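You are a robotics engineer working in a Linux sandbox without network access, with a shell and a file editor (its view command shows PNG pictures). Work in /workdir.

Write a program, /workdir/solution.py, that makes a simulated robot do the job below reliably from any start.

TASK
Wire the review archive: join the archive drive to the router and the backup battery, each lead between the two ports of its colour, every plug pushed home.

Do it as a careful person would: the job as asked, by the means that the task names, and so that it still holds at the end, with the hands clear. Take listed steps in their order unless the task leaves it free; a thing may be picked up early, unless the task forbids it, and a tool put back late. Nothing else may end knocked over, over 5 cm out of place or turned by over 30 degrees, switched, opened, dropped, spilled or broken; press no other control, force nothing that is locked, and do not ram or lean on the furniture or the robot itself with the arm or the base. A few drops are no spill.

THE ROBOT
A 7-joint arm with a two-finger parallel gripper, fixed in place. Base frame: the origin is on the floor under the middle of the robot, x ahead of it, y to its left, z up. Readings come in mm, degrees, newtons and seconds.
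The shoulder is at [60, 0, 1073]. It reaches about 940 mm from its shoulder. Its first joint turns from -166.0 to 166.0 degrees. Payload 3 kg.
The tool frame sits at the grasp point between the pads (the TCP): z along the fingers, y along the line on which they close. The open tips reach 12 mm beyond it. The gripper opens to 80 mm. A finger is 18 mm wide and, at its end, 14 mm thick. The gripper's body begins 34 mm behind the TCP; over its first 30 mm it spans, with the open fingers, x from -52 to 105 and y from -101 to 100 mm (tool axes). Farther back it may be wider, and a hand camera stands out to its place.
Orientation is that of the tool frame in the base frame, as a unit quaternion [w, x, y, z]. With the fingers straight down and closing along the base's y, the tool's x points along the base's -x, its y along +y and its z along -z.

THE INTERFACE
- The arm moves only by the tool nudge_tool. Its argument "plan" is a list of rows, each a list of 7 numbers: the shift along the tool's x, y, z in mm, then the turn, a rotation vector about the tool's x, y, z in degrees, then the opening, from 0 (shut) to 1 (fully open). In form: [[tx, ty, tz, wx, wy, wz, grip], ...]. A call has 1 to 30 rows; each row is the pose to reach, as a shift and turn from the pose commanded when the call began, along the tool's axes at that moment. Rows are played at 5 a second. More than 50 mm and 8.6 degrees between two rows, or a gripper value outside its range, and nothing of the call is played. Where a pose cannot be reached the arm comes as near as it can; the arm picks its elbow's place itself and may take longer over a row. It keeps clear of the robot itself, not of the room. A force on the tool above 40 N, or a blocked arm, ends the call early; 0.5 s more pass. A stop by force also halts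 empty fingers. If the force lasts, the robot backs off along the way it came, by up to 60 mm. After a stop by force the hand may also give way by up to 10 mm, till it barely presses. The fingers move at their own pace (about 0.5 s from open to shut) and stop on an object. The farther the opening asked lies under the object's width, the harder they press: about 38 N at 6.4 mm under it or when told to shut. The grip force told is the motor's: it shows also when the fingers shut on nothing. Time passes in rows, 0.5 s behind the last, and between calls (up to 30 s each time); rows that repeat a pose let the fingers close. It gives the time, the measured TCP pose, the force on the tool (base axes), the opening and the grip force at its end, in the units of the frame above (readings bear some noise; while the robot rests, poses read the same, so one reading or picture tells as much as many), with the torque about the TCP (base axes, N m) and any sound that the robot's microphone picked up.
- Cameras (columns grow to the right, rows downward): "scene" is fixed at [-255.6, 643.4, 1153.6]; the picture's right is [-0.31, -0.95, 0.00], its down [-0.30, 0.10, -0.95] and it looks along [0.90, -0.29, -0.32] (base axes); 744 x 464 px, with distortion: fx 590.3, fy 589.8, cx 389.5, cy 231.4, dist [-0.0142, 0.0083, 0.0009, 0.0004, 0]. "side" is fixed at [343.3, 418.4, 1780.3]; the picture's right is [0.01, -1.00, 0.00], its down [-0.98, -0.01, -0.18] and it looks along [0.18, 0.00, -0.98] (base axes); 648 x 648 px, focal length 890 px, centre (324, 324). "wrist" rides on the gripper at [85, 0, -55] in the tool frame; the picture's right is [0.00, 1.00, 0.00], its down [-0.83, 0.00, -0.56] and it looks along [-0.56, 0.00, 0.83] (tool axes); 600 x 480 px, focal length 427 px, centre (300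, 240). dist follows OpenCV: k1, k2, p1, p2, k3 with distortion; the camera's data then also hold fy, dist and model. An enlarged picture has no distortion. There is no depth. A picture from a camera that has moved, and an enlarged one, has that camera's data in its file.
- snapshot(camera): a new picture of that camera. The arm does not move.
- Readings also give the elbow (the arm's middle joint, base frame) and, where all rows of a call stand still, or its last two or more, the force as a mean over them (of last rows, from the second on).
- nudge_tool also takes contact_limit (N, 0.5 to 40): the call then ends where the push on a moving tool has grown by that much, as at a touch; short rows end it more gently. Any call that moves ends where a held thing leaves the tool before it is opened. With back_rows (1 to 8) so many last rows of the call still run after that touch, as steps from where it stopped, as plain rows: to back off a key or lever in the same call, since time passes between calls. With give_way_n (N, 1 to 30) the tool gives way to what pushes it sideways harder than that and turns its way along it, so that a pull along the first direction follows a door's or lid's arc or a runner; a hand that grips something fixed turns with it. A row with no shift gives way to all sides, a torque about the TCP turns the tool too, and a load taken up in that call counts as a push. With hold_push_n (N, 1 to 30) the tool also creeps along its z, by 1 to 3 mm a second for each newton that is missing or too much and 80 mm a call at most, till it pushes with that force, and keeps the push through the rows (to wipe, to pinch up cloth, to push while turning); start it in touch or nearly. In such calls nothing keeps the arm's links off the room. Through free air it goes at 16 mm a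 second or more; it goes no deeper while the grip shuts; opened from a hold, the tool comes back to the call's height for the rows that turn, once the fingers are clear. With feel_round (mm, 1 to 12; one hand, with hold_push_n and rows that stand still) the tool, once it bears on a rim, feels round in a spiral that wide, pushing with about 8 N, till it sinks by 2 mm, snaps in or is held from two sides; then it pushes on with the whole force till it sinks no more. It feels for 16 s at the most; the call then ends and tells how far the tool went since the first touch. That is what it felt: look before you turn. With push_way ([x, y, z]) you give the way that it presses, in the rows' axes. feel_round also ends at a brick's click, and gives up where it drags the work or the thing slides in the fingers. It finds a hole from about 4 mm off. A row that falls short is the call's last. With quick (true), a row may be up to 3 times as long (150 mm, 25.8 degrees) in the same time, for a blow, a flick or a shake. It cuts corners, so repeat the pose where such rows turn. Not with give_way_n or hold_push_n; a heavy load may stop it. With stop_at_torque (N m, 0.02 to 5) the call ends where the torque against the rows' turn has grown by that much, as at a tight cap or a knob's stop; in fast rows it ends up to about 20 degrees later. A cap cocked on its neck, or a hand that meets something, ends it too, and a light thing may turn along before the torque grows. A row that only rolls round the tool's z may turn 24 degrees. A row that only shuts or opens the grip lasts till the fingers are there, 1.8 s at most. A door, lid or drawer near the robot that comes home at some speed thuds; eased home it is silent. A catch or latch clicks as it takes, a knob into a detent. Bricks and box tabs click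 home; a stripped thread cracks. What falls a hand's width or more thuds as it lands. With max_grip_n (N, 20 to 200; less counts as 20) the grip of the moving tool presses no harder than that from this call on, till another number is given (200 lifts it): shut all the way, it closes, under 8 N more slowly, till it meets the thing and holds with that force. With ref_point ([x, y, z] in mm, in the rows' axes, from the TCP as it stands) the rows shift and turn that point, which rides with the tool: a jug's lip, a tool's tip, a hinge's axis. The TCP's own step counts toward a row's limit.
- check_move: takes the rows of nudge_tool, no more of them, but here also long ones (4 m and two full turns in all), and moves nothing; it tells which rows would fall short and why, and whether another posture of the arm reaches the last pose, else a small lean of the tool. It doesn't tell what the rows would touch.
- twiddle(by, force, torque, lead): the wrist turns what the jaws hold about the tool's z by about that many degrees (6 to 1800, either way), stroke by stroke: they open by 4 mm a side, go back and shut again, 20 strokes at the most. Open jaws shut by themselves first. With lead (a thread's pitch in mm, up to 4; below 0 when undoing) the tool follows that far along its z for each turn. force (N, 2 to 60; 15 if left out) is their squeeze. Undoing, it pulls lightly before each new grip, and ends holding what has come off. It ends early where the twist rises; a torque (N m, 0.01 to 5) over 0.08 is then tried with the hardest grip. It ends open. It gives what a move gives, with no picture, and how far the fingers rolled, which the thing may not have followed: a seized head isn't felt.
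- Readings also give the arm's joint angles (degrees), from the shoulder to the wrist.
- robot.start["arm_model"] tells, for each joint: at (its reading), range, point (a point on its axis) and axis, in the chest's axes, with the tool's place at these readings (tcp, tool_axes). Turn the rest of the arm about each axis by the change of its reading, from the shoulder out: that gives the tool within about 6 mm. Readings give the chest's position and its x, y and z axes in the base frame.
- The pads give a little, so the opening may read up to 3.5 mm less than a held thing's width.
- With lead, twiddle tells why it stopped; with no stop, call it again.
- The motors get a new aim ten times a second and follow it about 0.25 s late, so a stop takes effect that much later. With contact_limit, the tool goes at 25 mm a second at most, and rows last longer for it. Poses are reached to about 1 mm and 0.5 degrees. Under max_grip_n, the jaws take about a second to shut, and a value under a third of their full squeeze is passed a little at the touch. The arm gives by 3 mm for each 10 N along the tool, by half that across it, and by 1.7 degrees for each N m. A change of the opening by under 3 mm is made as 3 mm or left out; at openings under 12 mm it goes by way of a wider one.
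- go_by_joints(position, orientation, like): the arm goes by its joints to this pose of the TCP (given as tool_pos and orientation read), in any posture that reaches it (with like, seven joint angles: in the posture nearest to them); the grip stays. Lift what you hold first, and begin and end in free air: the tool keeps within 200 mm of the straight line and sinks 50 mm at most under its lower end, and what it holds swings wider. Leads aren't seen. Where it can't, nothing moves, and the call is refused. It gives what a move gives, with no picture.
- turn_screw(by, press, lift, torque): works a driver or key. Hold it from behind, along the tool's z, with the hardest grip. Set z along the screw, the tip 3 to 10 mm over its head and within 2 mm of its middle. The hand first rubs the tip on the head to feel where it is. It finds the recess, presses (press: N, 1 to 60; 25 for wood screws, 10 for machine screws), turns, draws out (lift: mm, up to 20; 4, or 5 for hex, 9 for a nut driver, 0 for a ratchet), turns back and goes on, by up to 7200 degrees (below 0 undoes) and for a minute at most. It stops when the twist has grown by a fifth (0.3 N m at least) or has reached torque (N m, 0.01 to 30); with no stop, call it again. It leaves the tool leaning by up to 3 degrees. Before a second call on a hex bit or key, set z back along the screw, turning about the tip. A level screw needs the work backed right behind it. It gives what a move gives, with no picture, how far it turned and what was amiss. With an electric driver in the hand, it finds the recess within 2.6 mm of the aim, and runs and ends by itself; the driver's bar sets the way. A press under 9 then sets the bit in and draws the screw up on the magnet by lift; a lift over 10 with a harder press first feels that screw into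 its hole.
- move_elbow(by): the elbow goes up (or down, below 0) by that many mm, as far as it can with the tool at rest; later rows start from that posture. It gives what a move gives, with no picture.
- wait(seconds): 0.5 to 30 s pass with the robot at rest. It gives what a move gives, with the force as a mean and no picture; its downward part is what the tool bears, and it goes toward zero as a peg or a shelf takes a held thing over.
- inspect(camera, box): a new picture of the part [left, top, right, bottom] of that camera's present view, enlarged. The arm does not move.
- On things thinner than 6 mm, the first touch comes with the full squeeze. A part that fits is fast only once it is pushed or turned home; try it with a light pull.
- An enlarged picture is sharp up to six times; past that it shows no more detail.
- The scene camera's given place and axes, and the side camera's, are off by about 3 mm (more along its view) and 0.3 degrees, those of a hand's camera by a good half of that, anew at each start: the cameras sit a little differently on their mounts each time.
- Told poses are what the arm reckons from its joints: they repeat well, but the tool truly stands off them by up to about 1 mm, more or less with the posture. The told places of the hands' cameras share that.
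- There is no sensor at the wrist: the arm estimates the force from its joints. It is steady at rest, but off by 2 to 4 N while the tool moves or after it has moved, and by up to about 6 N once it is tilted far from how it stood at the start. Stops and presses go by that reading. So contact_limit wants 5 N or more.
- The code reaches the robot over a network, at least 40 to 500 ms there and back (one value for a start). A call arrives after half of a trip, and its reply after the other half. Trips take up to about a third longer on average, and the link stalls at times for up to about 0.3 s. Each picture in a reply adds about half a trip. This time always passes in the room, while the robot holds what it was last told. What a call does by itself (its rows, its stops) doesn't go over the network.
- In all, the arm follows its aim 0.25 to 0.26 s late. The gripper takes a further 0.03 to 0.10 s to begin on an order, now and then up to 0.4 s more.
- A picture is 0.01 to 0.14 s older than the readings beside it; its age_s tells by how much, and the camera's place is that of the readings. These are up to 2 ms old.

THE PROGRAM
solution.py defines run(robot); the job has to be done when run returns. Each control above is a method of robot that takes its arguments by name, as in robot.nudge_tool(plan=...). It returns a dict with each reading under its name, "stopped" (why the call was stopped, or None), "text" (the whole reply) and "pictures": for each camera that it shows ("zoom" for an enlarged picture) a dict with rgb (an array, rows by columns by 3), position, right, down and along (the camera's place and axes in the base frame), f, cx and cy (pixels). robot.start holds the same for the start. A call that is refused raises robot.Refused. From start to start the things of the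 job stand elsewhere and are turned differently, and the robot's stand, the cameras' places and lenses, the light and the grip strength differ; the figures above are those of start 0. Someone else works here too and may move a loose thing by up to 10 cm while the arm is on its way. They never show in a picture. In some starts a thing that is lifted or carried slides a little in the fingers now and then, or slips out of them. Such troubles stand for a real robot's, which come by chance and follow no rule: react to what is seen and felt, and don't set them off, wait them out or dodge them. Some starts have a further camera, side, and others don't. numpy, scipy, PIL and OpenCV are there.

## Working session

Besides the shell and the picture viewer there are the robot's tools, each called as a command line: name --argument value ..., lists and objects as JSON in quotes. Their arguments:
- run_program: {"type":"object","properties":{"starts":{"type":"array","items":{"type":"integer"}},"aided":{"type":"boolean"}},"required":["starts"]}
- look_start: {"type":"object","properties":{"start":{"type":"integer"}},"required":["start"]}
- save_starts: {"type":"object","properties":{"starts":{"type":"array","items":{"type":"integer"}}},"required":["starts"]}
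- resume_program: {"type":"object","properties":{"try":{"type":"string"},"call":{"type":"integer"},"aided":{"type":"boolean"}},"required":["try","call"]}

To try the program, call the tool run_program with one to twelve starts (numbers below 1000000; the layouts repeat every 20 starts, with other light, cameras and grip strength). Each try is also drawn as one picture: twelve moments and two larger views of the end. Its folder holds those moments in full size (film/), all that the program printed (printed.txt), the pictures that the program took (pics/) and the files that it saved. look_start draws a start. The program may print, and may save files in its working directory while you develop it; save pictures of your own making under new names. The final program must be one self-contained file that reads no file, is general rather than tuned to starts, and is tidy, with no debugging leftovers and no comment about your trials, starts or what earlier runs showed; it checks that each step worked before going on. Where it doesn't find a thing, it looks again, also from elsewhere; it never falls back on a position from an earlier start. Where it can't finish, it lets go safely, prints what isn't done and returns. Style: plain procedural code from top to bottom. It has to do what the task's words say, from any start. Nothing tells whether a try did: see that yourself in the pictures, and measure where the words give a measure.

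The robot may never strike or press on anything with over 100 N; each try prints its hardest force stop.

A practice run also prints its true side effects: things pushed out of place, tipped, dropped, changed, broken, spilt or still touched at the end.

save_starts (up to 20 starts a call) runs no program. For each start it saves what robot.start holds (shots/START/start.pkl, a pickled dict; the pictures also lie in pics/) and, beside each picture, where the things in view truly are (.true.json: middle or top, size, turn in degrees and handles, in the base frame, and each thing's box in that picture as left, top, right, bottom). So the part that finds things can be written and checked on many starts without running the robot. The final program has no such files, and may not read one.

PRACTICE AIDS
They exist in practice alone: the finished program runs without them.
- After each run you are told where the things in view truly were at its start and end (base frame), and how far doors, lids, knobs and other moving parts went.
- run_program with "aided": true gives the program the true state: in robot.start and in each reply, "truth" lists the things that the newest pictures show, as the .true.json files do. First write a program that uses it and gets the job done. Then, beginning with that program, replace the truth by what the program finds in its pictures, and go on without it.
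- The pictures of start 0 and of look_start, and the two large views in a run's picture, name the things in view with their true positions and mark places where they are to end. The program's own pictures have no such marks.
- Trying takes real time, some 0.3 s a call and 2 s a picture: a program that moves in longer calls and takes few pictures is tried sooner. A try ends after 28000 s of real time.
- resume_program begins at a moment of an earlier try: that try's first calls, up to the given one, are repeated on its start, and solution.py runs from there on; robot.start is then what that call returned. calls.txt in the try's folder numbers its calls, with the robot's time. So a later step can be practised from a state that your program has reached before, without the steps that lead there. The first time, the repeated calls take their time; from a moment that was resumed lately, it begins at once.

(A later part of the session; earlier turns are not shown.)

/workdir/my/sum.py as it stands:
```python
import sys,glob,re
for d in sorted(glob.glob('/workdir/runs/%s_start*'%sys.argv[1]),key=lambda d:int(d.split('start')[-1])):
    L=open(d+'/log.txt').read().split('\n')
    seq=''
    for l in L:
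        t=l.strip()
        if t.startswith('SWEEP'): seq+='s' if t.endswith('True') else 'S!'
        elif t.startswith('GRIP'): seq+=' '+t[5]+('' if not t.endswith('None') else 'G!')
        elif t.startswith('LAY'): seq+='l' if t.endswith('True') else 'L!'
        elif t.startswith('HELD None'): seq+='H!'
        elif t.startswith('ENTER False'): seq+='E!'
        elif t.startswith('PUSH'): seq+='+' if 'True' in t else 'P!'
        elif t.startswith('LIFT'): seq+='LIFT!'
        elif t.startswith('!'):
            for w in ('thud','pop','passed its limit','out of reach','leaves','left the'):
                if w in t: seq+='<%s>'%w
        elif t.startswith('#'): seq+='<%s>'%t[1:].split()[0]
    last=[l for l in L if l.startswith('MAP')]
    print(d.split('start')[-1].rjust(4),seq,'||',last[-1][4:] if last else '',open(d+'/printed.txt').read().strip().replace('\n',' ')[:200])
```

run_program --starts '[12,13,14,15,16,17,18,19,3,4,10,11]'

```text
start 12: the program ran to its end; ended at 691 s after 376 calls; force stops 3, the hardest at 44 N; side effects: none; picture: runs/022_start12/film.png
truly, at the start (base frame, mm): blue lead middle [451.0, 471.0, 743.0]; blue plug middle [331.0, 595.0, 746.0], turned 44.0 degrees; blue plug middle [572.0, 348.0, 746.0], turned -136.0 degrees; green lead middle [591.0, 276.0, 743.0]; green plug middle [431.0, 378.0, 746.0], turned 57.0 degrees; green plug middle [750.0, 171.0, 746.0], turned -123.0 degrees; red lead middle [485.0, 268.0, 743.0]; red plug middle [367.0, 418.0, 746.0], turned 38.0 degrees; red plug middle [601.0, 116.0, 746.0], turned -142.0 degrees
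truly, at the end (base frame, mm): blue lead middle [445.0, 440.0, 772.0]; blue plug middle [472.0, 543.0, 789.0], turned -46.0 degrees; blue plug middle [550.0, 464.0, 788.0], turned -45.0 degrees; green lead middle [586.0, 295.0, 765.0]; green plug middle [592.0, 421.0, 788.0], turned -45.0 degrees; green plug middle [711.0, 301.0, 788.0], turned -46.0 degrees; red lead middle [631.0, 249.0, 768.0]; red plug middle [634.0, 379.0, 789.0], turned -44.0 degrees; red plug middle [761.0, 251.0, 788.0], turned -45.0 degrees; medium star middle [328.0, 677.0, 779.0], turned -45.0 degrees; large star middle [284.0, 720.0, 790.0], turned -45.0 degrees

start 13: the program ran to its end; ended at 926 s after 398 calls; force stops 3, the hardest at 45 N; side effects: none; picture: runs/022_start13/film.png
truly, at the start (base frame, mm): blue lead middle [716.0, 9.0, 743.0]; blue plug middle [712.0, 182.0, 746.0], turned 1.0 degrees; blue plug middle [721.0, -163.0, 746.0], turned -179.0 degrees; green lead middle [684.0, -216.0, 743.0]; green plug middle [654.0, -28.0, 746.0], turned 9.0 degrees; green plug middle [712.0, -404.0, 746.0], turned -171.0 degrees; red lead middle [633.0, 67.0, 743.0]; red plug middle [680.0, 251.0, 746.0], turned -15.0 degrees; red plug middle [582.0, -117.0, 746.0], turned 165.0 degrees
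truly, at the end (base frame, mm): blue lead middle [676.0, 95.0, 772.0]; blue plug middle [768.0, 150.0, 789.0], turned -90.0 degrees; blue plug middle [768.0, 40.0, 788.0], turned -90.0 degrees; green lead middle [673.0, -106.0, 765.0]; green plug middle [766.0, -20.0, 788.0], turned -90.0 degrees; green plug middle [766.0, -190.0, 788.0], turned -90.0 degrees; red lead middle [673.0, -169.0, 768.0]; red plug middle [766.0, -80.0, 789.0], turned -90.0 degrees; red plug middle [766.0, -260.0, 788.0], turned -90.0 degrees; medium star middle [760.0, 347.0, 779.0], turned -90.0 degrees; large star middle [760.0, 409.0, 790.0], turned -90.0 degrees

start 14: the program ran to its end; ended at 49 s after 43 calls; force stops 0; side effects: none; picture: runs/022_start14/film.png
truly, at the start (base frame, mm): blue lead middle [476.0, 468.0, 743.0]; blue plug middle [342.0, 577.0, 746.0], turned 51.0 degrees; blue plug middle [610.0, 360.0, 746.0], turned -129.0 degrees; green lead middle [631.0, 325.0, 743.0]; green plug middle [476.0, 435.0, 746.0], turned 54.0 degrees; green plug middle [785.0, 212.0, 746.0], turned -126.0 degrees; red lead middle [495.0, 387.0, 743.0]; red plug middle [334.0, 490.0, 746.0], turned 57.0 degrees; red plug middle [653.0, 280.0, 746.0], turned -123.0 degrees
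truly, at the end (base frame, mm): blue lead middle [476.0, 468.0, 743.0]; blue plug middle [342.0, 577.0, 746.0], turned 51.0 degrees; blue plug middle [610.0, 360.0, 746.0], turned -129.0 degrees; green lead middle [631.0, 325.0, 743.0]; green plug middle [476.0, 435.0, 746.0], turned 54.0 degrees; green plug middle [785.0, 212.0, 746.0], turned -126.0 degrees; red lead middle [495.0, 387.0, 743.0]; red plug middle [334.0, 490.0, 746.0], turned 57.0 degrees; red plug middle [653.0, 280.0, 746.0], turned -123.0 degrees
truly, parts that move: door turns from 0 (shut) to 100 (open) degrees: 0 at the start, 0 to 0 on the way, 0 at the end
Not done: two ports of each colour were not found, so no lead is connected.

start 15: the program ran to its end; ended at 807 s after 383 calls; force stops 0; side effects: none; picture: runs/022_start15/film.png
truly, at the start (base frame, mm): blue lead middle [495.0, 523.0, 743.0]; blue plug middle [364.0, 635.0, 746.0], turned 50.0 degrees; blue plug middle [627.0, 412.0, 746.0], turned -130.0 degrees; green lead middle [604.0, 345.0, 743.0]; green plug middle [443.0, 447.0, 746.0], turned 57.0 degrees; green plug middle [763.0, 241.0, 746.0], turned -123.0 degrees; red lead middle [489.0, 344.0, 743.0]; red plug middle [352.0, 477.0, 746.0], turned 45.0 degrees; red plug middle [623.0, 208.0, 746.0], turned -135.0 degrees
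truly, at the end (base frame, mm): blue lead middle [411.0, 545.0, 772.0]; blue plug middle [437.0, 649.0, 788.0], turned -45.0 degrees; blue plug middle [514.0, 571.0, 788.0], turned -45.0 degrees; green lead middle [551.0, 400.0, 765.0]; green plug middle [556.0, 527.0, 788.0], turned -44.0 degrees; green plug middle [676.0, 407.0, 788.0], turned -45.0 degrees; red lead middle [596.0, 355.0, 768.0]; red plug middle [598.0, 485.0, 788.0], turned -44.0 degrees; red plug middle [725.0, 358.0, 788.0], turned -45.0 degrees; medium star middle [292.0, 783.0, 779.0], turned -45.0 degrees; large star middle [248.0, 827.0, 790.0], turned -45.0 degrees

start 16: the program ran to its end; ended at 1213 s after 549 calls; force stops 13, the hardest at 44 N; side effects: none; picture: runs/022_start16/film.png
truly, at the start (base frame, mm): blue lead middle [318.0, 485.0, 743.0]; blue plug middle [186.0, 595.0, 746.0], turned 51.0 degrees; blue plug middle [452.0, 376.0, 746.0], turned -129.0 degrees; green lead middle [515.0, 300.0, 743.0]; green plug middle [369.0, 421.0, 746.0], turned 44.0 degrees; green plug middle [677.0, 202.0, 746.0], turned -117.0 degrees; red lead middle [387.0, 322.0, 743.0]; red plug middle [240.0, 444.0, 746.0], turned 50.0 degrees; red plug middle [533.0, 199.0, 746.0], turned -130.0 degrees
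truly, at the end (base frame, mm): blue lead middle [270.0, 474.0, 773.0]; blue plug middle [296.0, 579.0, 789.0], turned -45.0 degrees; blue plug middle [374.0, 500.0, 788.0], turned -44.0 degrees; green lead middle [410.0, 328.0, 765.0]; green plug middle [414.0, 456.0, 788.0], turned -44.0 degrees; green plug middle [534.0, 336.0, 788.0], turned -45.0 degrees; red lead middle [454.0, 285.0, 768.0]; red plug middle [457.0, 414.0, 789.0], turned -44.0 degrees; red plug middle [584.0, 287.0, 788.0], turned -45.0 degrees; medium star middle [151.0, 712.0, 779.0], turned -45.0 degrees

start 17: the program ran to its end; ended at 672 s after 343 calls; force stops 0; side effects: none; picture: runs/022_start17/film.png
truly, at the start (base frame, mm): blue lead middle [436.0, 487.0, 743.0]; blue plug middle [292.0, 582.0, 746.0], turned 57.0 degrees; blue plug middle [582.0, 394.0, 746.0], turned -123.0 degrees; green lead middle [496.0, 353.0, 743.0]; green plug middle [356.0, 482.0, 746.0], turned 47.0 degrees; green plug middle [634.0, 221.0, 746.0], turned -133.0 degrees; red lead middle [372.0, 378.0, 743.0]; red plug middle [218.0, 491.0, 746.0], turned 53.0 degrees; red plug middle [524.0, 263.0, 746.0], turned -127.0 degrees
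truly, at the end (base frame, mm): blue lead middle [410.0, 474.0, 773.0]; blue plug middle [437.0, 578.0, 789.0], turned -44.0 degrees; blue plug middle [514.0, 500.0, 788.0], turned -45.0 degrees; green lead middle [550.0, 330.0, 766.0]; green plug middle [555.0, 456.0, 788.0], turned -45.0 degrees; green plug middle [676.0, 337.0, 789.0], turned -47.0 degrees; red lead middle [595.0, 285.0, 769.0]; red plug middle [599.0, 414.0, 788.0], turned -44.0 degrees; red plug middle [725.0, 287.0, 788.0], turned -46.0 degrees; medium star middle [292.0, 712.0, 779.0], turned -45.0 degrees; large star middle [248.0, 756.0, 790.0], turned -45.0 degrees

start 18: the program ran to its end; ended at 846 s after 406 calls; force stops 0; side effects: none; picture: runs/022_start18/film.png
truly, at the start (base frame, mm): blue lead middle [415.0, 563.0, 743.0]; blue plug middle [287.0, 679.0, 746.0], turned 48.0 degrees; blue plug middle [545.0, 449.0, 746.0], turned -132.0 degrees; green lead middle [506.0, 368.0, 743.0]; green plug middle [336.0, 455.0, 746.0], turned 62.0 degrees; green plug middle [674.0, 278.0, 746.0], turned -118.0 degrees; red lead middle [435.0, 438.0, 743.0]; red plug middle [264.0, 523.0, 746.0], turned 63.0 degrees; red plug middle [604.0, 349.0, 746.0], turned -117.0 degrees
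truly, at the end (base frame, mm): blue lead middle [305.0, 581.0, 773.0]; blue plug middle [331.0, 685.0, 789.0], turned -45.0 degrees; blue plug middle [409.0, 607.0, 788.0], turned -44.0 degrees; green lead middle [445.0, 436.0, 766.0]; green plug middle [450.0, 563.0, 788.0], turned -44.0 degrees; green plug middle [570.0, 443.0, 789.0], turned -47.0 degrees; red lead middle [490.0, 391.0, 768.0]; red plug middle [492.0, 520.0, 788.0], turned -45.0 degrees; red plug middle [620.0, 393.0, 788.0], turned -45.0 degrees; medium star middle [186.0, 818.0, 779.0], turned -45.0 degrees; large star middle [142.0, 862.0, 790.0], turned -45.0 degrees

start 19: the program ran to its end; ended at 624 s after 317 calls; force stops 0; side effects: none; picture: runs/022_start19/film.png
truly, at the start (base frame, mm): blue lead middle [412.0, 473.0, 743.0]; blue plug middle [290.0, 594.0, 746.0], turned 45.0 degrees; blue plug middle [536.0, 353.0, 746.0], turned -135.0 degrees; green lead middle [446.0, 385.0, 743.0]; green plug middle [293.0, 499.0, 746.0], turned 53.0 degrees; green plug middle [596.0, 268.0, 746.0], turned -127.0 degrees; red lead middle [287.0, 403.0, 743.0]; red plug middle [156.0, 541.0, 746.0], turned 43.0 degrees; red plug middle [415.0, 261.0, 746.0], turned -137.0 degrees
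truly, at the end (base frame, mm): blue lead middle [305.0, 509.0, 772.0]; blue plug middle [331.0, 614.0, 788.0], turned -45.0 degrees; blue plug middle [409.0, 536.0, 788.0], turned -44.0 degrees; green lead middle [445.0, 365.0, 765.0]; green plug middle [450.0, 492.0, 788.0], turned -45.0 degrees; green plug middle [570.0, 372.0, 789.0], turned -45.0 degrees; red lead middle [490.0, 320.0, 768.0]; red plug middle [492.0, 449.0, 788.0], turned -44.0 degrees; red plug middle [620.0, 323.0, 788.0], turned -45.0 degrees; medium star middle [186.0, 747.0, 779.0], turned -45.0 degrees; large star middle [142.0, 791.0, 790.0], turned -45.0 degrees

start 3: the program ran to its end; ended at 851 s after 393 calls; force stops 1, the hardest at 40 N; side effects: none; picture: runs/022_start3/film.png
truly, at the start (base frame, mm): blue lead middle [454.0, 547.0, 743.0]; blue plug middle [348.0, 683.0, 746.0], turned 39.0 degrees; blue plug middle [563.0, 414.0, 746.0], turned -141.0 degrees; green lead middle [596.0, 437.0, 743.0]; green plug middle [451.0, 561.0, 746.0], turned 49.0 degrees; green plug middle [739.0, 312.0, 746.0], turned -131.0 degrees; red lead middle [492.0, 389.0, 743.0]; red plug middle [383.0, 545.0, 746.0], turned 34.0 degrees; red plug middle [598.0, 230.0, 746.0], turned -146.0 degrees
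truly, at the end (base frame, mm): blue lead middle [411.0, 545.0, 773.0]; blue plug middle [437.0, 649.0, 789.0], turned -43.0 degrees; blue plug middle [514.0, 571.0, 788.0], turned -46.0 degrees; green lead middle [552.0, 399.0, 766.0]; green plug middle [556.0, 527.0, 788.0], turned -43.0 degrees; green plug middle [676.0, 407.0, 789.0], turned -44.0 degrees; red lead middle [596.0, 355.0, 769.0]; red plug middle [599.0, 485.0, 789.0], turned -44.0 degrees; red plug middle [725.0, 357.0, 788.0], turned -45.0 degrees; medium star middle [292.0, 783.0, 779.0], turned -45.0 degrees; large star middle [248.0, 827.0, 790.0], turned -45.0 degrees

start 4: the program ran to its end; ended at 853 s after 444 calls; force stops 3, the hardest at 43 N; side effects: none; picture: runs/022_start4/film.png
truly, at the start (base frame, mm): blue lead middle [451.0, 460.0, 743.0]; blue plug middle [334.0, 584.0, 746.0], turned 41.0 degrees; blue plug middle [585.0, 354.0, 746.0], turned -127.0 degrees; green lead middle [542.0, 360.0, 744.0]; green plug middle [433.0, 516.0, 746.0], turned 35.0 degrees; green plug middle [650.0, 203.0, 746.0], turned -145.0 degrees; red lead middle [378.0, 360.0, 743.0]; red plug middle [230.0, 481.0, 746.0], turned 50.0 degrees; red plug middle [523.0, 236.0, 746.0], turned -130.0 degrees
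truly, at the end (base frame, mm): blue lead middle [446.0, 439.0, 772.0]; blue plug middle [472.0, 542.0, 788.0], turned -45.0 degrees; blue plug middle [550.0, 465.0, 788.0], turned -46.0 degrees; green lead middle [586.0, 295.0, 765.0]; green plug middle [591.0, 422.0, 788.0], turned -45.0 degrees; green plug middle [711.0, 301.0, 788.0], turned -45.0 degrees; red lead middle [631.0, 249.0, 768.0]; red plug middle [634.0, 379.0, 789.0], turned -44.0 degrees; red plug middle [761.0, 251.0, 788.0], turned -45.0 degrees; medium star middle [327.0, 677.0, 779.0], turned -45.0 degrees; large star middle [284.0, 721.0, 790.0], turned -45.0 degrees

start 10: the program ran to its end; ended at 710 s after 350 calls; force stops 0; side effects: none; picture: runs/022_start10/film.png
truly, at the start (base frame, mm): blue lead middle [487.0, 386.0, 743.0]; blue plug middle [370.0, 513.0, 746.0], turned 43.0 degrees; blue plug middle [605.0, 260.0, 746.0], turned -137.0 degrees; green lead middle [567.0, 350.0, 743.0]; green plug middle [411.0, 459.0, 747.0], turned 55.0 degrees; green plug middle [721.0, 238.0, 746.0], turned -125.0 degrees; red lead middle [571.0, 216.0, 743.0]; red plug middle [430.0, 345.0, 746.0], turned 47.0 degrees; red plug middle [708.0, 84.0, 746.0], turned -133.0 degrees
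truly, at the end (base frame, mm): blue lead middle [445.0, 439.0, 773.0]; blue plug middle [472.0, 543.0, 789.0], turned -45.0 degrees; blue plug middle [550.0, 465.0, 788.0], turned -46.0 degrees; green lead middle [586.0, 295.0, 765.0]; green plug middle [592.0, 421.0, 788.0], turned -44.0 degrees; green plug middle [711.0, 301.0, 788.0], turned -47.0 degrees; red lead middle [632.0, 249.0, 769.0]; red plug middle [634.0, 379.0, 789.0], turned -44.0 degrees; red plug middle [761.0, 252.0, 788.0], turned -45.0 degrees; medium star middle [328.0, 677.0, 779.0], turned -45.0 degrees; large star middle [284.0, 720.0, 790.0], turned -45.0 degrees

start 11: the program ran to its end; ended at 710 s after 388 calls; force stops 2, the hardest at 42 N; side effects: none; picture: runs/022_start11/film.png
truly, at the start (base frame, mm): blue lead middle [320.0, 439.0, 743.0]; blue plug middle [189.0, 551.0, 746.0], turned 48.0 degrees; blue plug middle [458.0, 336.0, 746.0], turned -128.0 degrees; green lead middle [480.0, 312.0, 743.0]; green plug middle [314.0, 406.0, 746.0], turned 59.0 degrees; green plug middle [647.0, 220.0, 746.0], turned -119.0 degrees; red lead middle [201.0, 457.0, 743.0]; red plug middle [117.0, 629.0, 746.0], turned 20.0 degrees; red plug middle [288.0, 287.0, 746.0], turned -154.0 degrees; medium star middle [115.0, 747.0, 779.0], turned -45.0 degrees; large star middle [71.0, 791.0, 790.0], turned -45.0 degrees
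truly, at the end (base frame, mm): blue lead middle [234.0, 510.0, 772.0]; blue plug middle [260.0, 614.0, 789.0], turned -45.0 degrees; blue plug middle [338.0, 536.0, 788.0], turned -45.0 degrees; green lead middle [374.0, 365.0, 766.0]; green plug middle [379.0, 492.0, 788.0], turned -44.0 degrees; green plug middle [499.0, 372.0, 789.0], turned -46.0 degrees; red lead middle [419.0, 320.0, 769.0]; red plug middle [422.0, 450.0, 789.0], turned -44.0 degrees; red plug middle [549.0, 323.0, 788.0], turned -45.0 degrees; medium star middle [115.0, 747.0, 779.0], turned -45.0 degrees; large star middle [71.0, 791.0, 790.0], turned -45.0 degrees
```

```bash
cd /workdir && python3 my/sum.py 022
```

```text
   3  rlsss gls bls b<passed its limit>+ b+ g+ g+ r+ r+ || 16 t=850  | in: b1.7 b1.3 g0.5 r0.2 g0.3 r-2.4 
   4  rl gls bl gl bl gl bl g<passed its limit><passed its limit>P!+ r+ g+ b<passed its limit>+ b+ r+ || 16 t=853  | in: b3.2 b0.9 g0.6 r0.6 g0.7 r2.0 
  10  rl rls gls bl b+ b+ g+ g+ r+ r+ || 14 t=710  | in: b1.3 b1.7 g1.1 r1.2 g-1.5 r1.2 
  11 s rls bl b+ b+ g<passed its limit><passed its limit>P!+ss g+ r+ r+ || 14 t=710  | in: b-1.8 b1.5 g1.2 r1.2 g0.5 r-0.5 
  12  rls gls bls b+ b<passed its limit>+ g+ g+ r+ r<passed its limit><passed its limit>P!+ || 14 t=691  | in: b1.0 b2.2 g1.0 r0.9 g-2.3 r0.7 
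  13 s rl rls bls b+ b+ g+ g+ r+ r<passed its limit>P!<passed its limit><passed its limit>P!+ || 14 t=925  | in: b-1.2 b0.9 g0.5 r0.4 g1.2 r1.0 
  14  ||  Not done: two ports of each colour were not found, so no lead is connected.
  15  rl rls gls bls b+ b+ g+ g+ r+ r+ || 15 t=806  | in: b0.8 b2.2 g1.2 r1.4 g-2.0 r1.4 
  16  rl rls blss b+ b<passed its limit><passed its limit>+ g+s g+ r+ r<passed its limit><passed its limit>P!<passed its limit><passed its limit>P!<passed its limit><passed its limit>P!l r<passed its limit><passed its limit>P!<passed its limit>P!<passed its limit><passed its limit>P!l r+ || 17 t=1212  | in: b-3.6 b1.6 g1.4 r0.6 g2.1 r2.3 
  17  rl gls bls b+ b+ g+ g+ r+ r+ || 13 t=672  | in: b1.6 b2.0 g2.0 r1.2 g2.3 r1.2 
  18 s rl rlsss bls b+ b+ g+ g+ r+ r+ || 16 t=845  | in: b-2.5 b1.9 g0.9 r2.3 g1.5 r0.9 
  19 s gls bl b+ b+ g+ g+ r+ r+ || 12 t=624  | in: b-1.0 b0.5 g0.7 r1.1 g0.9 r0.9 
```

```bash
cd /workdir && ls && cat build.sh && wc -l src/*.py && cat src/00_head.py src/10_geometry.py src/20_arm.py src/30_camera.py
```

```text
build.sh
my
pics
runs
shots
solution.py
src
start0
#!/bin/bash
cd /workdir; cat src/[0-9]*.py > my/lib.py; cp my/lib.py solution.py
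[ "$1" = final ] || cat src/dev.py >> solution.py
python3 -c "import solution" 
   37 src/00_head.py
   42 src/10_geometry.py
   79 src/20_arm.py
   79 src/30_camera.py
  147 src/40_ports.py
  123 src/50_map.py
  107 src/55_survey.py
  154 src/60_plan.py
  221 src/70_act.py
   41 src/dev.py
   27 src/x_drag.py
    5 src/x_maps.py
   13 src/x_probe.py
   14 src/x_survey.py
 1089 total
"""Wire the review archive: plug each lead into the two ports of its colour.

Lengths are in mm, angles in degrees, places in the base frame. The ports are measured once with
the hand camera. Then, plug by plug: map the desk from above, choose a plug, grip it, measure how
it sits in the fingers, push it home and check the seat.
"""
from collections import Counter

import cv2
import numpy as np
from scipy.optimize import least_squares
from scipy.spatial.transform import Rotation

UP = np.array([0.0, 0.0, 1.0])
SHOULDER = np.array([60.0, 0.0, 1073.0])
CAMERA = np.array([85.0, 0.0, -55.0])  # the hand camera in the tool frame
ROLLS = (-190.0, 105.0)             # how far the wrist is turned at the most
FINGER_LEAD = 13.0                  # how far the leaning hand stands out ahead of the TCP
GIVE = 0.24                         # mm by which the arm gives to each newton
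LEADS = ("blue", "green", "red")

LABEL = np.array([30.0, 26.0])      # width and height of a port's coloured square
PORT_HEIGHT = 48.0                  # middle of a port above the desk
DESK_DEPTH = 250.0                  # from the devices' fronts to the desk's edge
DESK_REACH = 520.0                  # how far along the desk leads are looked for
WALLS = 560.0                       # how far along the desk the hand may go
ARCH = 170.0                        # how far out a connected lead arches
OUTER_LANE = 215.0                  # a lead that lies this far out is clear of the arches
BOX_HEIGHT = 96.0                   # the tallest of the devices
BODY = np.array([26.0, 16.0, 13.0])  # length, width and height of a plug's body
BODY_ROUNDING = 1.5
HELD_WIDTH = 15.1                   # the opening that is read with a plug in the fingers
TIP_DROP = 0.6                      # a held plug's tip rides this far under the measured line of its body
CORD = 4.0
SLEEVE = 10.0                       # length of the strain relief behind the body
TIP = {"blue": 13.0, "green": 9.0, "red": 10.0}


# ---------------------------------------------------------------- geometry

def unit(v):
    v = np.asarray(v, float)
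    return v / np.linalg.norm(v)


def level(yaw):
    """The horizontal direction with this bearing."""
    return np.array([np.cos(np.radians(yaw)), np.sin(np.radians(yaw)), 0.0])


def bearing(v):
    return float(np.degrees(np.arctan2(v[1], v[0])))


def wrap(angle):
    return (angle + 180.0) % 360.0 - 180.0


def turned(vector):
    return Rotation.from_rotvec(np.array(vector, float), degrees=True).as_matrix()


def turn_of(matrix):
    return Rotation.from_matrix(matrix).as_rotvec(degrees=True)


def flat_axes(yaw):
    """Axes of a level thing: x along the bearing, y to its left, z up."""
    return turned([0.0, 0.0, yaw])


def hand_axes(yaw, tilt):
    """Tool axes: the camera behind, the fingers down and leaning towards the bearing by tilt."""
    return flat_axes(yaw) @ turned([0.0, 180.0 - tilt, 0.0])



def hand_yaw(axes):
    return bearing(np.cross(axes[:, 1], UP))

# ---------------------------------------------------------------- moving

def measured_pose(reply):
    w, x, y, z = reply["orientation"]
    return np.array(reply["tool_pos"], float), Rotation.from_quat([x, y, z, w]).as_matrix()


def take_reading(job, reply):
    """Note a move's reply; True if it ran to its end. Else the pose reached is the commanded one from now on."""
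    job["reply"] = reply
    pos, axes = measured_pose(reply)
    aim, aim_axes = job["aim"]
    if not reply["stopped"] and "out of reach" not in reply["text"] and np.linalg.norm(pos - aim) < 20.0:
        return True
    job["aim"] = (pos, axes if np.linalg.norm(turn_of(axes @ aim_axes.T)) > 1.0 else aim_axes)
    return False


def rows_through(start, poses, grip, step):
    """Rows for nudge_tool along straight lines from start through the poses."""
    origin, origin_axes = pos, axes = start
    rows = []
    for goal, goal_axes in poses:
        turn = turn_of(axes.T @ goal_axes)
        count = int(max(1, np.ceil(np.linalg.norm(goal - pos) / step), np.ceil(np.linalg.norm(turn) / 8.0)))
        for share in np.arange(1, count + 1) / count:
            shift = origin_axes.T @ (pos + share * (goal - pos) - origin)
            rows.append([*shift, *turn_of(origin_axes.T @ axes @ turned(share * turn)), grip])
        pos, axes = goal, goal_axes
    return np.array(rows)


def travel(job, poses, opening=None, step=40.0, **options):
    """Move through the poses with the fingers this far apart; True if the last one was reached."""
    if opening is not None:
        job["grip"] = opening / 80.0
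    origin, origin_axes = job["aim"]
    rows = rows_through(job["aim"], poses, job["grip"], step)
    stops = [(origin + origin_axes @ row[:3], origin_axes @ turned(row[3:6])) for row in rows]
    for first in range(0, len(stops), 20):
        part = stops[first:first + 20]
        plan = rows_through(job["aim"], part, job["grip"], 49.0)
        reply = job["robot"].nudge_tool(plan=plan[:30].tolist(), **options)
        job["aim"] = part[-1]
        if not take_reading(job, reply):
            return False
    return True


def move(job, pos, axes=None, **options):
    return travel(job, [(np.asarray(pos, float), job["aim"][1] if axes is None else axes)], **options)


def set_opening(job, opening):
    move(job, job["aim"][0], opening=opening)
    return job["reply"]["opening"]


def rise(job, height):
    """Go straight up until the TCP is at least this high."""
    pos = job["aim"][0]
    return pos[2] > height - 3.0 or move(job, [pos[0], pos[1], height])


def swing_to(job, pos, axes):
    """Go by joints through free air, into the posture with the elbow up; True if the pose was reached."""
    azimuth, wanted = bearing(pos - SHOULDER), wrist_roll(pos, hand_yaw(axes))
    roll = np.clip(wanted, ROLLS[0] + 15.0, ROLLS[1] - 15.0)
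    easy = turned(UP * (wanted - roll)) @ axes
    x, y, z, w = Rotation.from_matrix(easy).as_quat()
    try:
        reply = job["robot"].go_by_joints(position=pos.tolist(), orientation=[w, x, y, z],
                                          like=[azimuth, 15.0, 0.0, 110.0, 0.0, 50.0, float(roll)])
    except job["robot"].Refused:
        return move(job, pos, axes)
    job["aim"] = (pos, easy)
    return take_reading(job, reply) and (roll == wanted or move(job, pos, axes))


# ---------------------------------------------------------------- cameras

def as_view(picture):
    """A picture with its camera's axes as one matrix: columns right, down, along."""
    axes = np.column_stack([picture["right"], picture["down"], picture["along"]])
    return {"rgb": picture["rgb"], "pos": np.array(picture["position"], float),
            "axes": Rotation.from_matrix(axes).as_matrix(), "f": picture["f"],
            "centre": np.array([picture["cx"], picture["cy"]]) - 0.5}


def remounted(view, mount):
    """The view with a correction of the camera's mount: a shift and a turn in its own axes."""
    return {**view, "pos": view["pos"] + view["axes"] @ mount[:3], "axes": view["axes"] @ turned(mount[3:])}


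def project(view, points):
    local = (np.asarray(points, float) - view["pos"]) @ view["axes"]
    return view["centre"] + view["f"] * local[..., :2] / np.maximum(local[..., 2:], 1e-3)


def rays(view, pixels):
    flat = (np.asarray(pixels, float) - view["centre"]) / view["f"]
    return np.concatenate([flat, np.ones_like(flat[..., :1])], axis=-1) @ view["axes"].T


def at_height(view, pixels, z):
    ray = rays(view, pixels)
    return view["pos"] + ray * (z - view["pos"][2]) / np.minimum(ray[..., 2:], -1e-3)


def snapshot(job):
    return remounted(as_view(job["robot"].snapshot(camera="wrist")["pictures"]["wrist"]), job["mount"])


def enlarged(job, view, pixel, width):
    """An enlargement of the hand camera's present view, so many pixels wide round this pixel."""
    size = np.array(view["rgb"].shape[1::-1])
    span = np.round(size * min(1.0, width / size[0]))
    corner = np.clip(np.round(pixel - span / 2), 0, size - span)
    reply = job["robot"].inspect(camera="wrist", box=[int(v) for v in (*corner, *(corner + span))])
    return remounted(as_view(reply["pictures"]["zoom"]), job["mount"])


def sample(image, pixels):
    """The image's values at these pixels, which may lie between whole ones."""
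    grid = np.asarray(pixels, np.float32)
    flat = grid.reshape(-1, grid.shape[-2], 2)
    values = cv2.remap(image, flat, None, cv2.INTER_LINEAR, borderMode=cv2.BORDER_REPLICATE)
    return values.reshape(grid.shape[:-1] + image.shape[2:])


def chroma(rgb, colour):
    """By how much each pixel leans to the colour."""
    red, green, blue = np.moveaxis(rgb.astype(np.float32), -1, 0)
    if colour == "yellow":
        return np.minimum(red, green) - blue
    if colour == "red":
        return red - np.maximum(green, blue)
    return green - np.maximum(red, blue) if colour == "green" else blue - np.maximum(red, green)


def colour_mask(rgb, colour):
    purity = chroma(rgb, colour) / (rgb.max(axis=-1) + 25.0)
    if colour == "red":
        return (purity > 0.30) & (chroma(rgb, "yellow") < 0.4 * chroma(rgb, "red"))
    return purity > {"yellow": 0.42, "green": 0.20, "blue": 0.22}[colour]


def edge_offsets(image, pixels, normals, reach):
    """How far along each outward normal the image falls off most steeply, and how steeply."""
    steps = np.linspace(-reach, reach, 41)
    profile = sample(image, pixels[:, None] + steps[:, None] * normals[:, None])
    fall = np.maximum(profile[:, :-2] - profile[:, 2:], 0.0)
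    steepest = fall.max(axis=1, keepdims=True)
    near = np.abs(np.arange(fall.shape[1]) - fall.argmax(axis=1)[:, None]) <= 6
    weight = np.maximum(fall - 0.4 * steepest, 0.0) * near + 1e-6
    return weight @ steps[1:-1] / weight.sum(axis=1), steepest[:, 0]
```

```bash
cd /workdir && cat src/40_ports.py src/50_map.py
```

```text
# ---------------------------------------------------------------- finding the ports

def sharp_corners(image, quad):
    """The corners of a coloured square, from straight lines through its four edges."""
    lines = []
    for start, end in zip(quad, np.roll(quad, -1, axis=0)):
        along = unit(end - start)
        normal = np.array([along[1], -along[0]])
        pixels = start + np.linspace(0.18, 0.82, 24)[:, None] * (end - start)
        reach = max(2.0, 0.05 * np.sqrt(cv2.contourArea(quad.astype(np.float32))))
        offsets, _ = edge_offsets(image, pixels, np.tile(normal, (len(pixels), 1)), reach)
        edge = (pixels + offsets[:, None] * normal).astype(np.float32)
        dx, dy, x, y = cv2.fitLine(edge, cv2.DIST_HUBER, 0.5, 0.01, 0.01).ravel()
        lines.append(np.cross([x, y, 1.0], [x + dx, y + dy, 1.0]))
    corners = np.cross(np.roll(lines, 1, axis=0), lines)
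    return corners[:, :2] / corners[:, 2:]


def label_corners(port):
    """Top left, top right, bottom right and bottom left, as seen from in front of the port."""
    offsets = np.array([[0, 1, 1], [0, -1, 1], [0, -1, -1], [0, 1, -1]]) * [0.0, *LABEL / 2]
    return port[:3] + offsets @ flat_axes(port[3]).T


def find_labels(view):
    """The port labels that show whole: (colour, corner pixels, [x, y, z, bearing into the port])."""
    found = []
    size = np.array(view["rgb"].shape[1::-1])
    for colour in (*LEADS, "yellow"):
        mask = colour_mask(view["rgb"], colour).astype(np.uint8)
        contours, links = cv2.findContours(mask, cv2.RETR_CCOMP, cv2.CHAIN_APPROX_NONE)
        image = cv2.GaussianBlur(chroma(view["rgb"], colour), (0, 0), 0.8)
        for contour, link in zip(contours, links[0] if contours else ()):
            area = cv2.contourArea(contour)
            if link[3] >= 0 or link[2] < 0 or area < 200:
                continue
            quad = cv2.approxPolyN(cv2.convexHull(contour).astype(np.float32), 4).reshape(-1, 2).astype(float)
            if len(quad) != 4 or area < 0.9 * cv2.contourArea(quad.astype(np.float32)):
                continue
            if quad.min() < 3 or (size - quad).min() < 4:
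                continue
            quad = sharp_corners(image, quad)
            ray = rays(view, quad)
            rise_of = ray[:, 2] / np.linalg.norm(ray[:, :2], axis=1)
            quad = np.roll(quad, -int(np.argmax(rise_of + np.roll(rise_of, -1))), axis=0)
            ray = rays(view, quad.mean(axis=0))
            guess = [*view["pos"] + ray * view["f"] * LABEL[0] / np.linalg.norm(quad[1] - quad[0]), bearing(ray)]
            fit = least_squares(lambda port: (project(view, label_corners(port)) - quad).ravel(), guess)
            if np.abs(fit.fun).max() < 0.5 + 0.025 * np.sqrt(area):
                found.append((colour, quad, fit.x))
    return found


def note_labels(ports, view):
    """Add the view's labels to the ports that they belong to, or as new ports."""
    for colour, quad, guess in find_labels(view):
        same = [port for port in ports if port["colour"] == colour and np.linalg.norm(
            project(view, port["pos"]) - quad.mean(axis=0)) < 1.3 * np.linalg.norm(quad[1] - quad[0])]
        if same:
            same[0]["seen"].append((view, quad))
        else:
            ports.append({"colour": colour, "pos": guess[:3], "yaw": guess[3], "seen": [(view, quad)]})


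def adjust_ports(ports, mount_slack, height=None):
    """Fit all ports, and the camera's mount, to all that was seen of them; returns the mount."""
    def misfit(values):
        errors = [values[:6] / mount_slack]
        for port, place in zip(ports, values[6:].reshape(-1, 4)):
            for view, quad in port["seen"]:
                error = (project(remounted(view, values[:6]), label_corners(place)) - quad).ravel()
                outward = unit((quad - quad.mean(axis=0)).ravel())  # blur changes the size, so trust it less
                errors.append((error - 0.8 * (error @ outward) * outward) / (0.12 + 0.0004 * view["f"]))
        if height is not None:
            errors.append(np.repeat(values[8::4] - height, 9) / 1.5)
        return np.concatenate(errors)

    guess = np.concatenate([np.zeros(6)] + [[*port["pos"], port["yaw"]] for port in ports])
    values = least_squares(misfit, guess, loss="soft_l1", x_scale="jac", max_nfev=60).x
    for port, place in zip(ports, values[6:].reshape(-1, 4)):
        port["pos"], port["yaw"] = place[:3], place[3]
    return values[:6]


def all_ports_seen(ports):
    return all(sum(port["colour"] == colour for port in ports) >= 2 for colour in LEADS)


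def work_place(job):
    """Roughly where the coloured things are, from the fixed camera."""
    view = as_view(job["robot"].snapshot(camera="scene")["pictures"]["scene"])
    pos = job["aim"][0]
    rows, columns = np.nonzero(colour_mask(view["rgb"], "green") | colour_mask(view["rgb"], "blue"))
    pixels = np.column_stack([columns, rows]) if len(rows) > 30 else view["centre"][None]
    return np.median(at_height(view, pixels, pos[2] - 300.0), axis=0)


def spot_ports(job):
    """Look along the desk from well above until two ports of each colour have shown."""
    ports = []
    middle = work_place(job)
    azimuth, distance = bearing(middle), np.linalg.norm(middle[:2])
    for swing, nearer in ((0, 0), (15, 0), (-15, 0), (0, 90), (30, 40), (-30, 40), (0, -90), (50, 0), (-50, 0)):
        ahead = level(azimuth + swing)
        pos = ahead * np.clip(distance - 190.0 + nearer, 380.0, 640.0) + UP * (middle[2] + 220.0)
        swing_to(job, pos, hand_axes(azimuth + swing, 10.0))
        note_labels(ports, snapshot(job))
        if swing < 0 and all_ports_seen(ports):
            break
    if ports:
        adjust_ports(ports, np.full(6, 1e-3))
    return ports


def survey_ports(job):
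    """Measure every port from close by, in the posture that will plug it; True if all are there."""
    ports = spot_ports(job)
    if not ports:
        return False
    across = level(np.median([port["yaw"] for port in ports]) - 90.0)
    height = np.median([port["pos"][2] for port in ports])
    ports = sorted((port for port in ports if abs(port["pos"][2] - height) < 30.0), key=lambda p: p["pos"] @ across)
    for port in ports:
        for skew in (0.0, -40.0, 40.0) if port is ports[len(ports) // 2] else (0.0,):
            pos = port["pos"] - (85.0 + abs(skew) / 3) * level(port["yaw"] + skew) + UP * (height + 55.0 - port["pos"][2])
            axes = hand_axes(port["yaw"] + skew, 18.0)
            travel(job, [(np.array([pos[0], pos[1], job["aim"][0][2]]), axes), (pos, axes)])
            view = snapshot(job)
            note_labels(ports, view)
            if port["colour"] in LEADS:
                note_labels(ports, enlarged(job, view, project(view, port["pos"]), 150))
        adjust_ports(ports, np.full(6, 1e-3))
    job["ports"] = sorted((port for port in ports if len(port["seen"]) > 1), key=lambda p: p["pos"] @ across)
    settle_ports(job)
    return all_ports_seen(job["ports"])


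def settle_ports(job, desk=None):
    """Fit the ports and the camera's mount, to the desk's height if that is known, and lay out the row."""
    ports = job["ports"]
    slack = np.array([1.5, 1.5, 2.5, 0.2, 0.2, 0.2])
    job["mount"] = adjust_ports(ports, slack, None if desk is None else desk + PORT_HEIGHT)
    middle = np.mean([port["pos"] for port in ports], axis=0)
    job["desk"] = middle[2] - PORT_HEIGHT if desk is None else desk
    job["yaw"] = float(np.mean([port["yaw"] for port in ports]))
    job["origin"], job["row"] = np.array([middle[0], middle[1], job["desk"]]), flat_axes(job["yaw"] + 90.0)


# ---------------------------------------------------------------- mapping the desk
# Row coordinates: x to the left along the devices, y out from their fronts, z up from the desk.

def from_row(job, x, y, z):
    return job["origin"] + np.stack(np.broadcast_arrays(x, y, z), axis=-1) @ job["row"].T


def in_row(job, points):
    return (points - job["origin"]) @ job["row"]


def disc(diameter):
    return cv2.getStructuringElement(cv2.MORPH_ELLIPSE, (diameter, diameter))


def with_masks(view):
    """The view with a mask for each colour, carried on beneath cords of the other colours."""
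    masks = {colour: colour_mask(view["rgb"], colour).astype(np.uint8) for colour in (*LEADS, "yellow")}
    for colour in LEADS:
        others = cv2.dilate(np.max([masks[other] for other in LEADS if other != colour], axis=0), disc(5))
        masks[colour] |= cv2.morphologyEx(masks[colour], cv2.MORPH_CLOSE, disc(11)) & others
        masks[colour + " wide"] = cv2.dilate(masks[colour], disc(7))
    return {**view, "masks": masks}


def filled(job, mask, points):
    """Which of the points fall on this mask in every view of the desk that has them in sight."""
    seen, solid = np.zeros(points.shape[:-1], bool), np.ones(points.shape[:-1], bool)
    for view in job["views"]:
        pixels = np.round(project(view, points)).astype(int)
        clipped = np.clip(pixels, 0, np.array(view["rgb"].shape[1::-1]) - 1)
        inside = (pixels == clipped).all(axis=-1)
        solid &= ~inside | (view["masks"][mask][clipped[..., 1], clipped[..., 0]] > 0)
        seen |= inside
    return seen & solid


def grid(*ranges):
    """All points of a block; each range is (from, to, number of points)."""
    return np.stack(np.meshgrid(*[np.linspace(*span) for span in ranges]), axis=-1).reshape(-1, 3)


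def loose_plugs(job, colour):
    """The plugs of this colour that lie on the desk: the body's middle, and axes with x to the tip."""
    x, y = np.meshgrid(np.arange(-DESK_REACH, DESK_REACH), np.arange(0.0, DESK_DEPTH + 60.0))
    outline = filled(job, colour, from_row(job, x, y, 8.0)).astype(np.uint8)
    bodies = cv2.morphologyEx(outline, cv2.MORPH_OPEN, disc(11))
    plugs = []
    for contour in cv2.findContours(bodies, cv2.RETR_EXTERNAL, cv2.CHAIN_APPROX_NONE)[0]:
        area = cv2.contourArea(contour)
        middle = contour.reshape(-1, 2).mean(axis=0)
        if area < 220.0 or middle[1] < 7.0:
            continue
        pos = from_row(job, middle[0] - DESK_REACH, middle[1], BODY[2] / 2)
        yaws = np.arange(0.0, 360.0, 4.0)
        scores = np.array([plug_likeness(job, colour, pos, flat_axes(yaw)) for yaw in yaws])
        yaw = yaws[np.argmax(scores + np.roll(scores, 1) + np.roll(scores, -1))]
        plugs.append({"colour": colour, "pos": pos, "axes": flat_axes(yaw), "score": scores.max()})
    return sorted(plugs, key=lambda plug: -plug["score"])[:2]


def plug_likeness(job, colour, pos, axes):
    """High where a body and a sleeve of this colour show in this pose, with none of it beside or ahead."""
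    parts = ((1.0, grid((-12, 12, 13), (-7, 7, 8), (0, 0, 1))), (0.5, grid((-24, -15, 10), (-2, 2, 3), (0, 0, 1))),
             (-0.5, grid((-12, 12, 13), (-11, 11, 2), (0, 0, 1))), (-0.5, grid((17, 24, 8), (-6, 6, 5), (0, 0, 1))))
    return sum(weight * filled(job, colour, pos + points @ axes.T).mean() for weight, points in parts)


# ---------------------------------------------------------------- measuring a plug

def outline_points(view, pos, axes):
    """Points on the body's edges that form its outline in the view, with their outward normals there."""
    half = BODY / 2 - BODY_ROUNDING
    corners = grid(*[(-size, size, 2) for size in half])
    pixels = project(view, pos + corners @ axes.T)
    order = cv2.convexHull(pixels.astype(np.float32), returnPoints=False).ravel()
    points, normals = [], []
    for start, end in zip(order, np.roll(order, -1)):
        along = pixels[end] - pixels[start]
        count = int(np.ceil(12 * np.linalg.norm(along) / np.ptp(pixels, axis=0).max()))
        for share in (np.arange(count) + 1.0) / (count + 1):
            points.append(corners[start] + share * (corners[end] - corners[start]))
            normals.append(unit([along[1], -along[0]]))
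    return np.array(points), np.array(normals)


def fit_plug(views, colour, pos, axes, slack, reaches=(4.0, 2.5, 1.2)):
    """Fit the body to its coloured outline. slack: how far it may be off along and about its own axes.

    Returns its middle, its axes and the share of the outline that fits in the worst of the views.
    """
    images = [cv2.GaussianBlur(chroma(view["rgb"], colour), (0, 0), 0.6 * view["f"] / 427.0) for view in views]

    def posed(values):
        return pos + axes @ values[:3], axes @ turned(values[3:])

    def gaps(values, view, points, normals, edge):
        middle, frame = posed(values)
        places = middle + points @ frame.T
        scale = view["f"] / ((places - view["pos"]) @ view["axes"][:, 2])
        return ((project(view, places) - edge) * normals).sum(axis=1) / scale + BODY_ROUNDING

    values = np.zeros(6)
    for reach in reaches:
        edges, counts = [], []
        for view, image in zip(views, images):
            middle, frame = posed(values)
            points, normals = outline_points(view, middle, frame)
            scale = view["f"] / np.linalg.norm(middle - view["pos"])
            pixels = project(view, middle + points @ frame.T) + BODY_ROUNDING * scale * normals
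            offsets, _ = edge_offsets(image, pixels, normals, max(2.0, reach * scale))
            edge = pixels + offsets[:, None] * normals
            inner, outer = (sample(image, edge + side * max(1.5, 0.8 * scale) * normals) for side in (-1, 1))
            clear = (inner > 10.0) & (outer < 0.55 * inner)
            edges.append((view, points[clear], normals[clear], edge[clear]))
            counts.append(len(points))
        values = least_squares(
            lambda v: np.concatenate([v / slack / 2] + [gaps(v, *edge) / (0.25 * reach) for edge in edges]),
            values, loss="cauchy", max_nfev=20).x
    shares = [np.sum(np.abs(gaps(values, *edge)) < 0.8) / count for edge, count in zip(edges, counts)]
    return *posed(values), min(shares)
```

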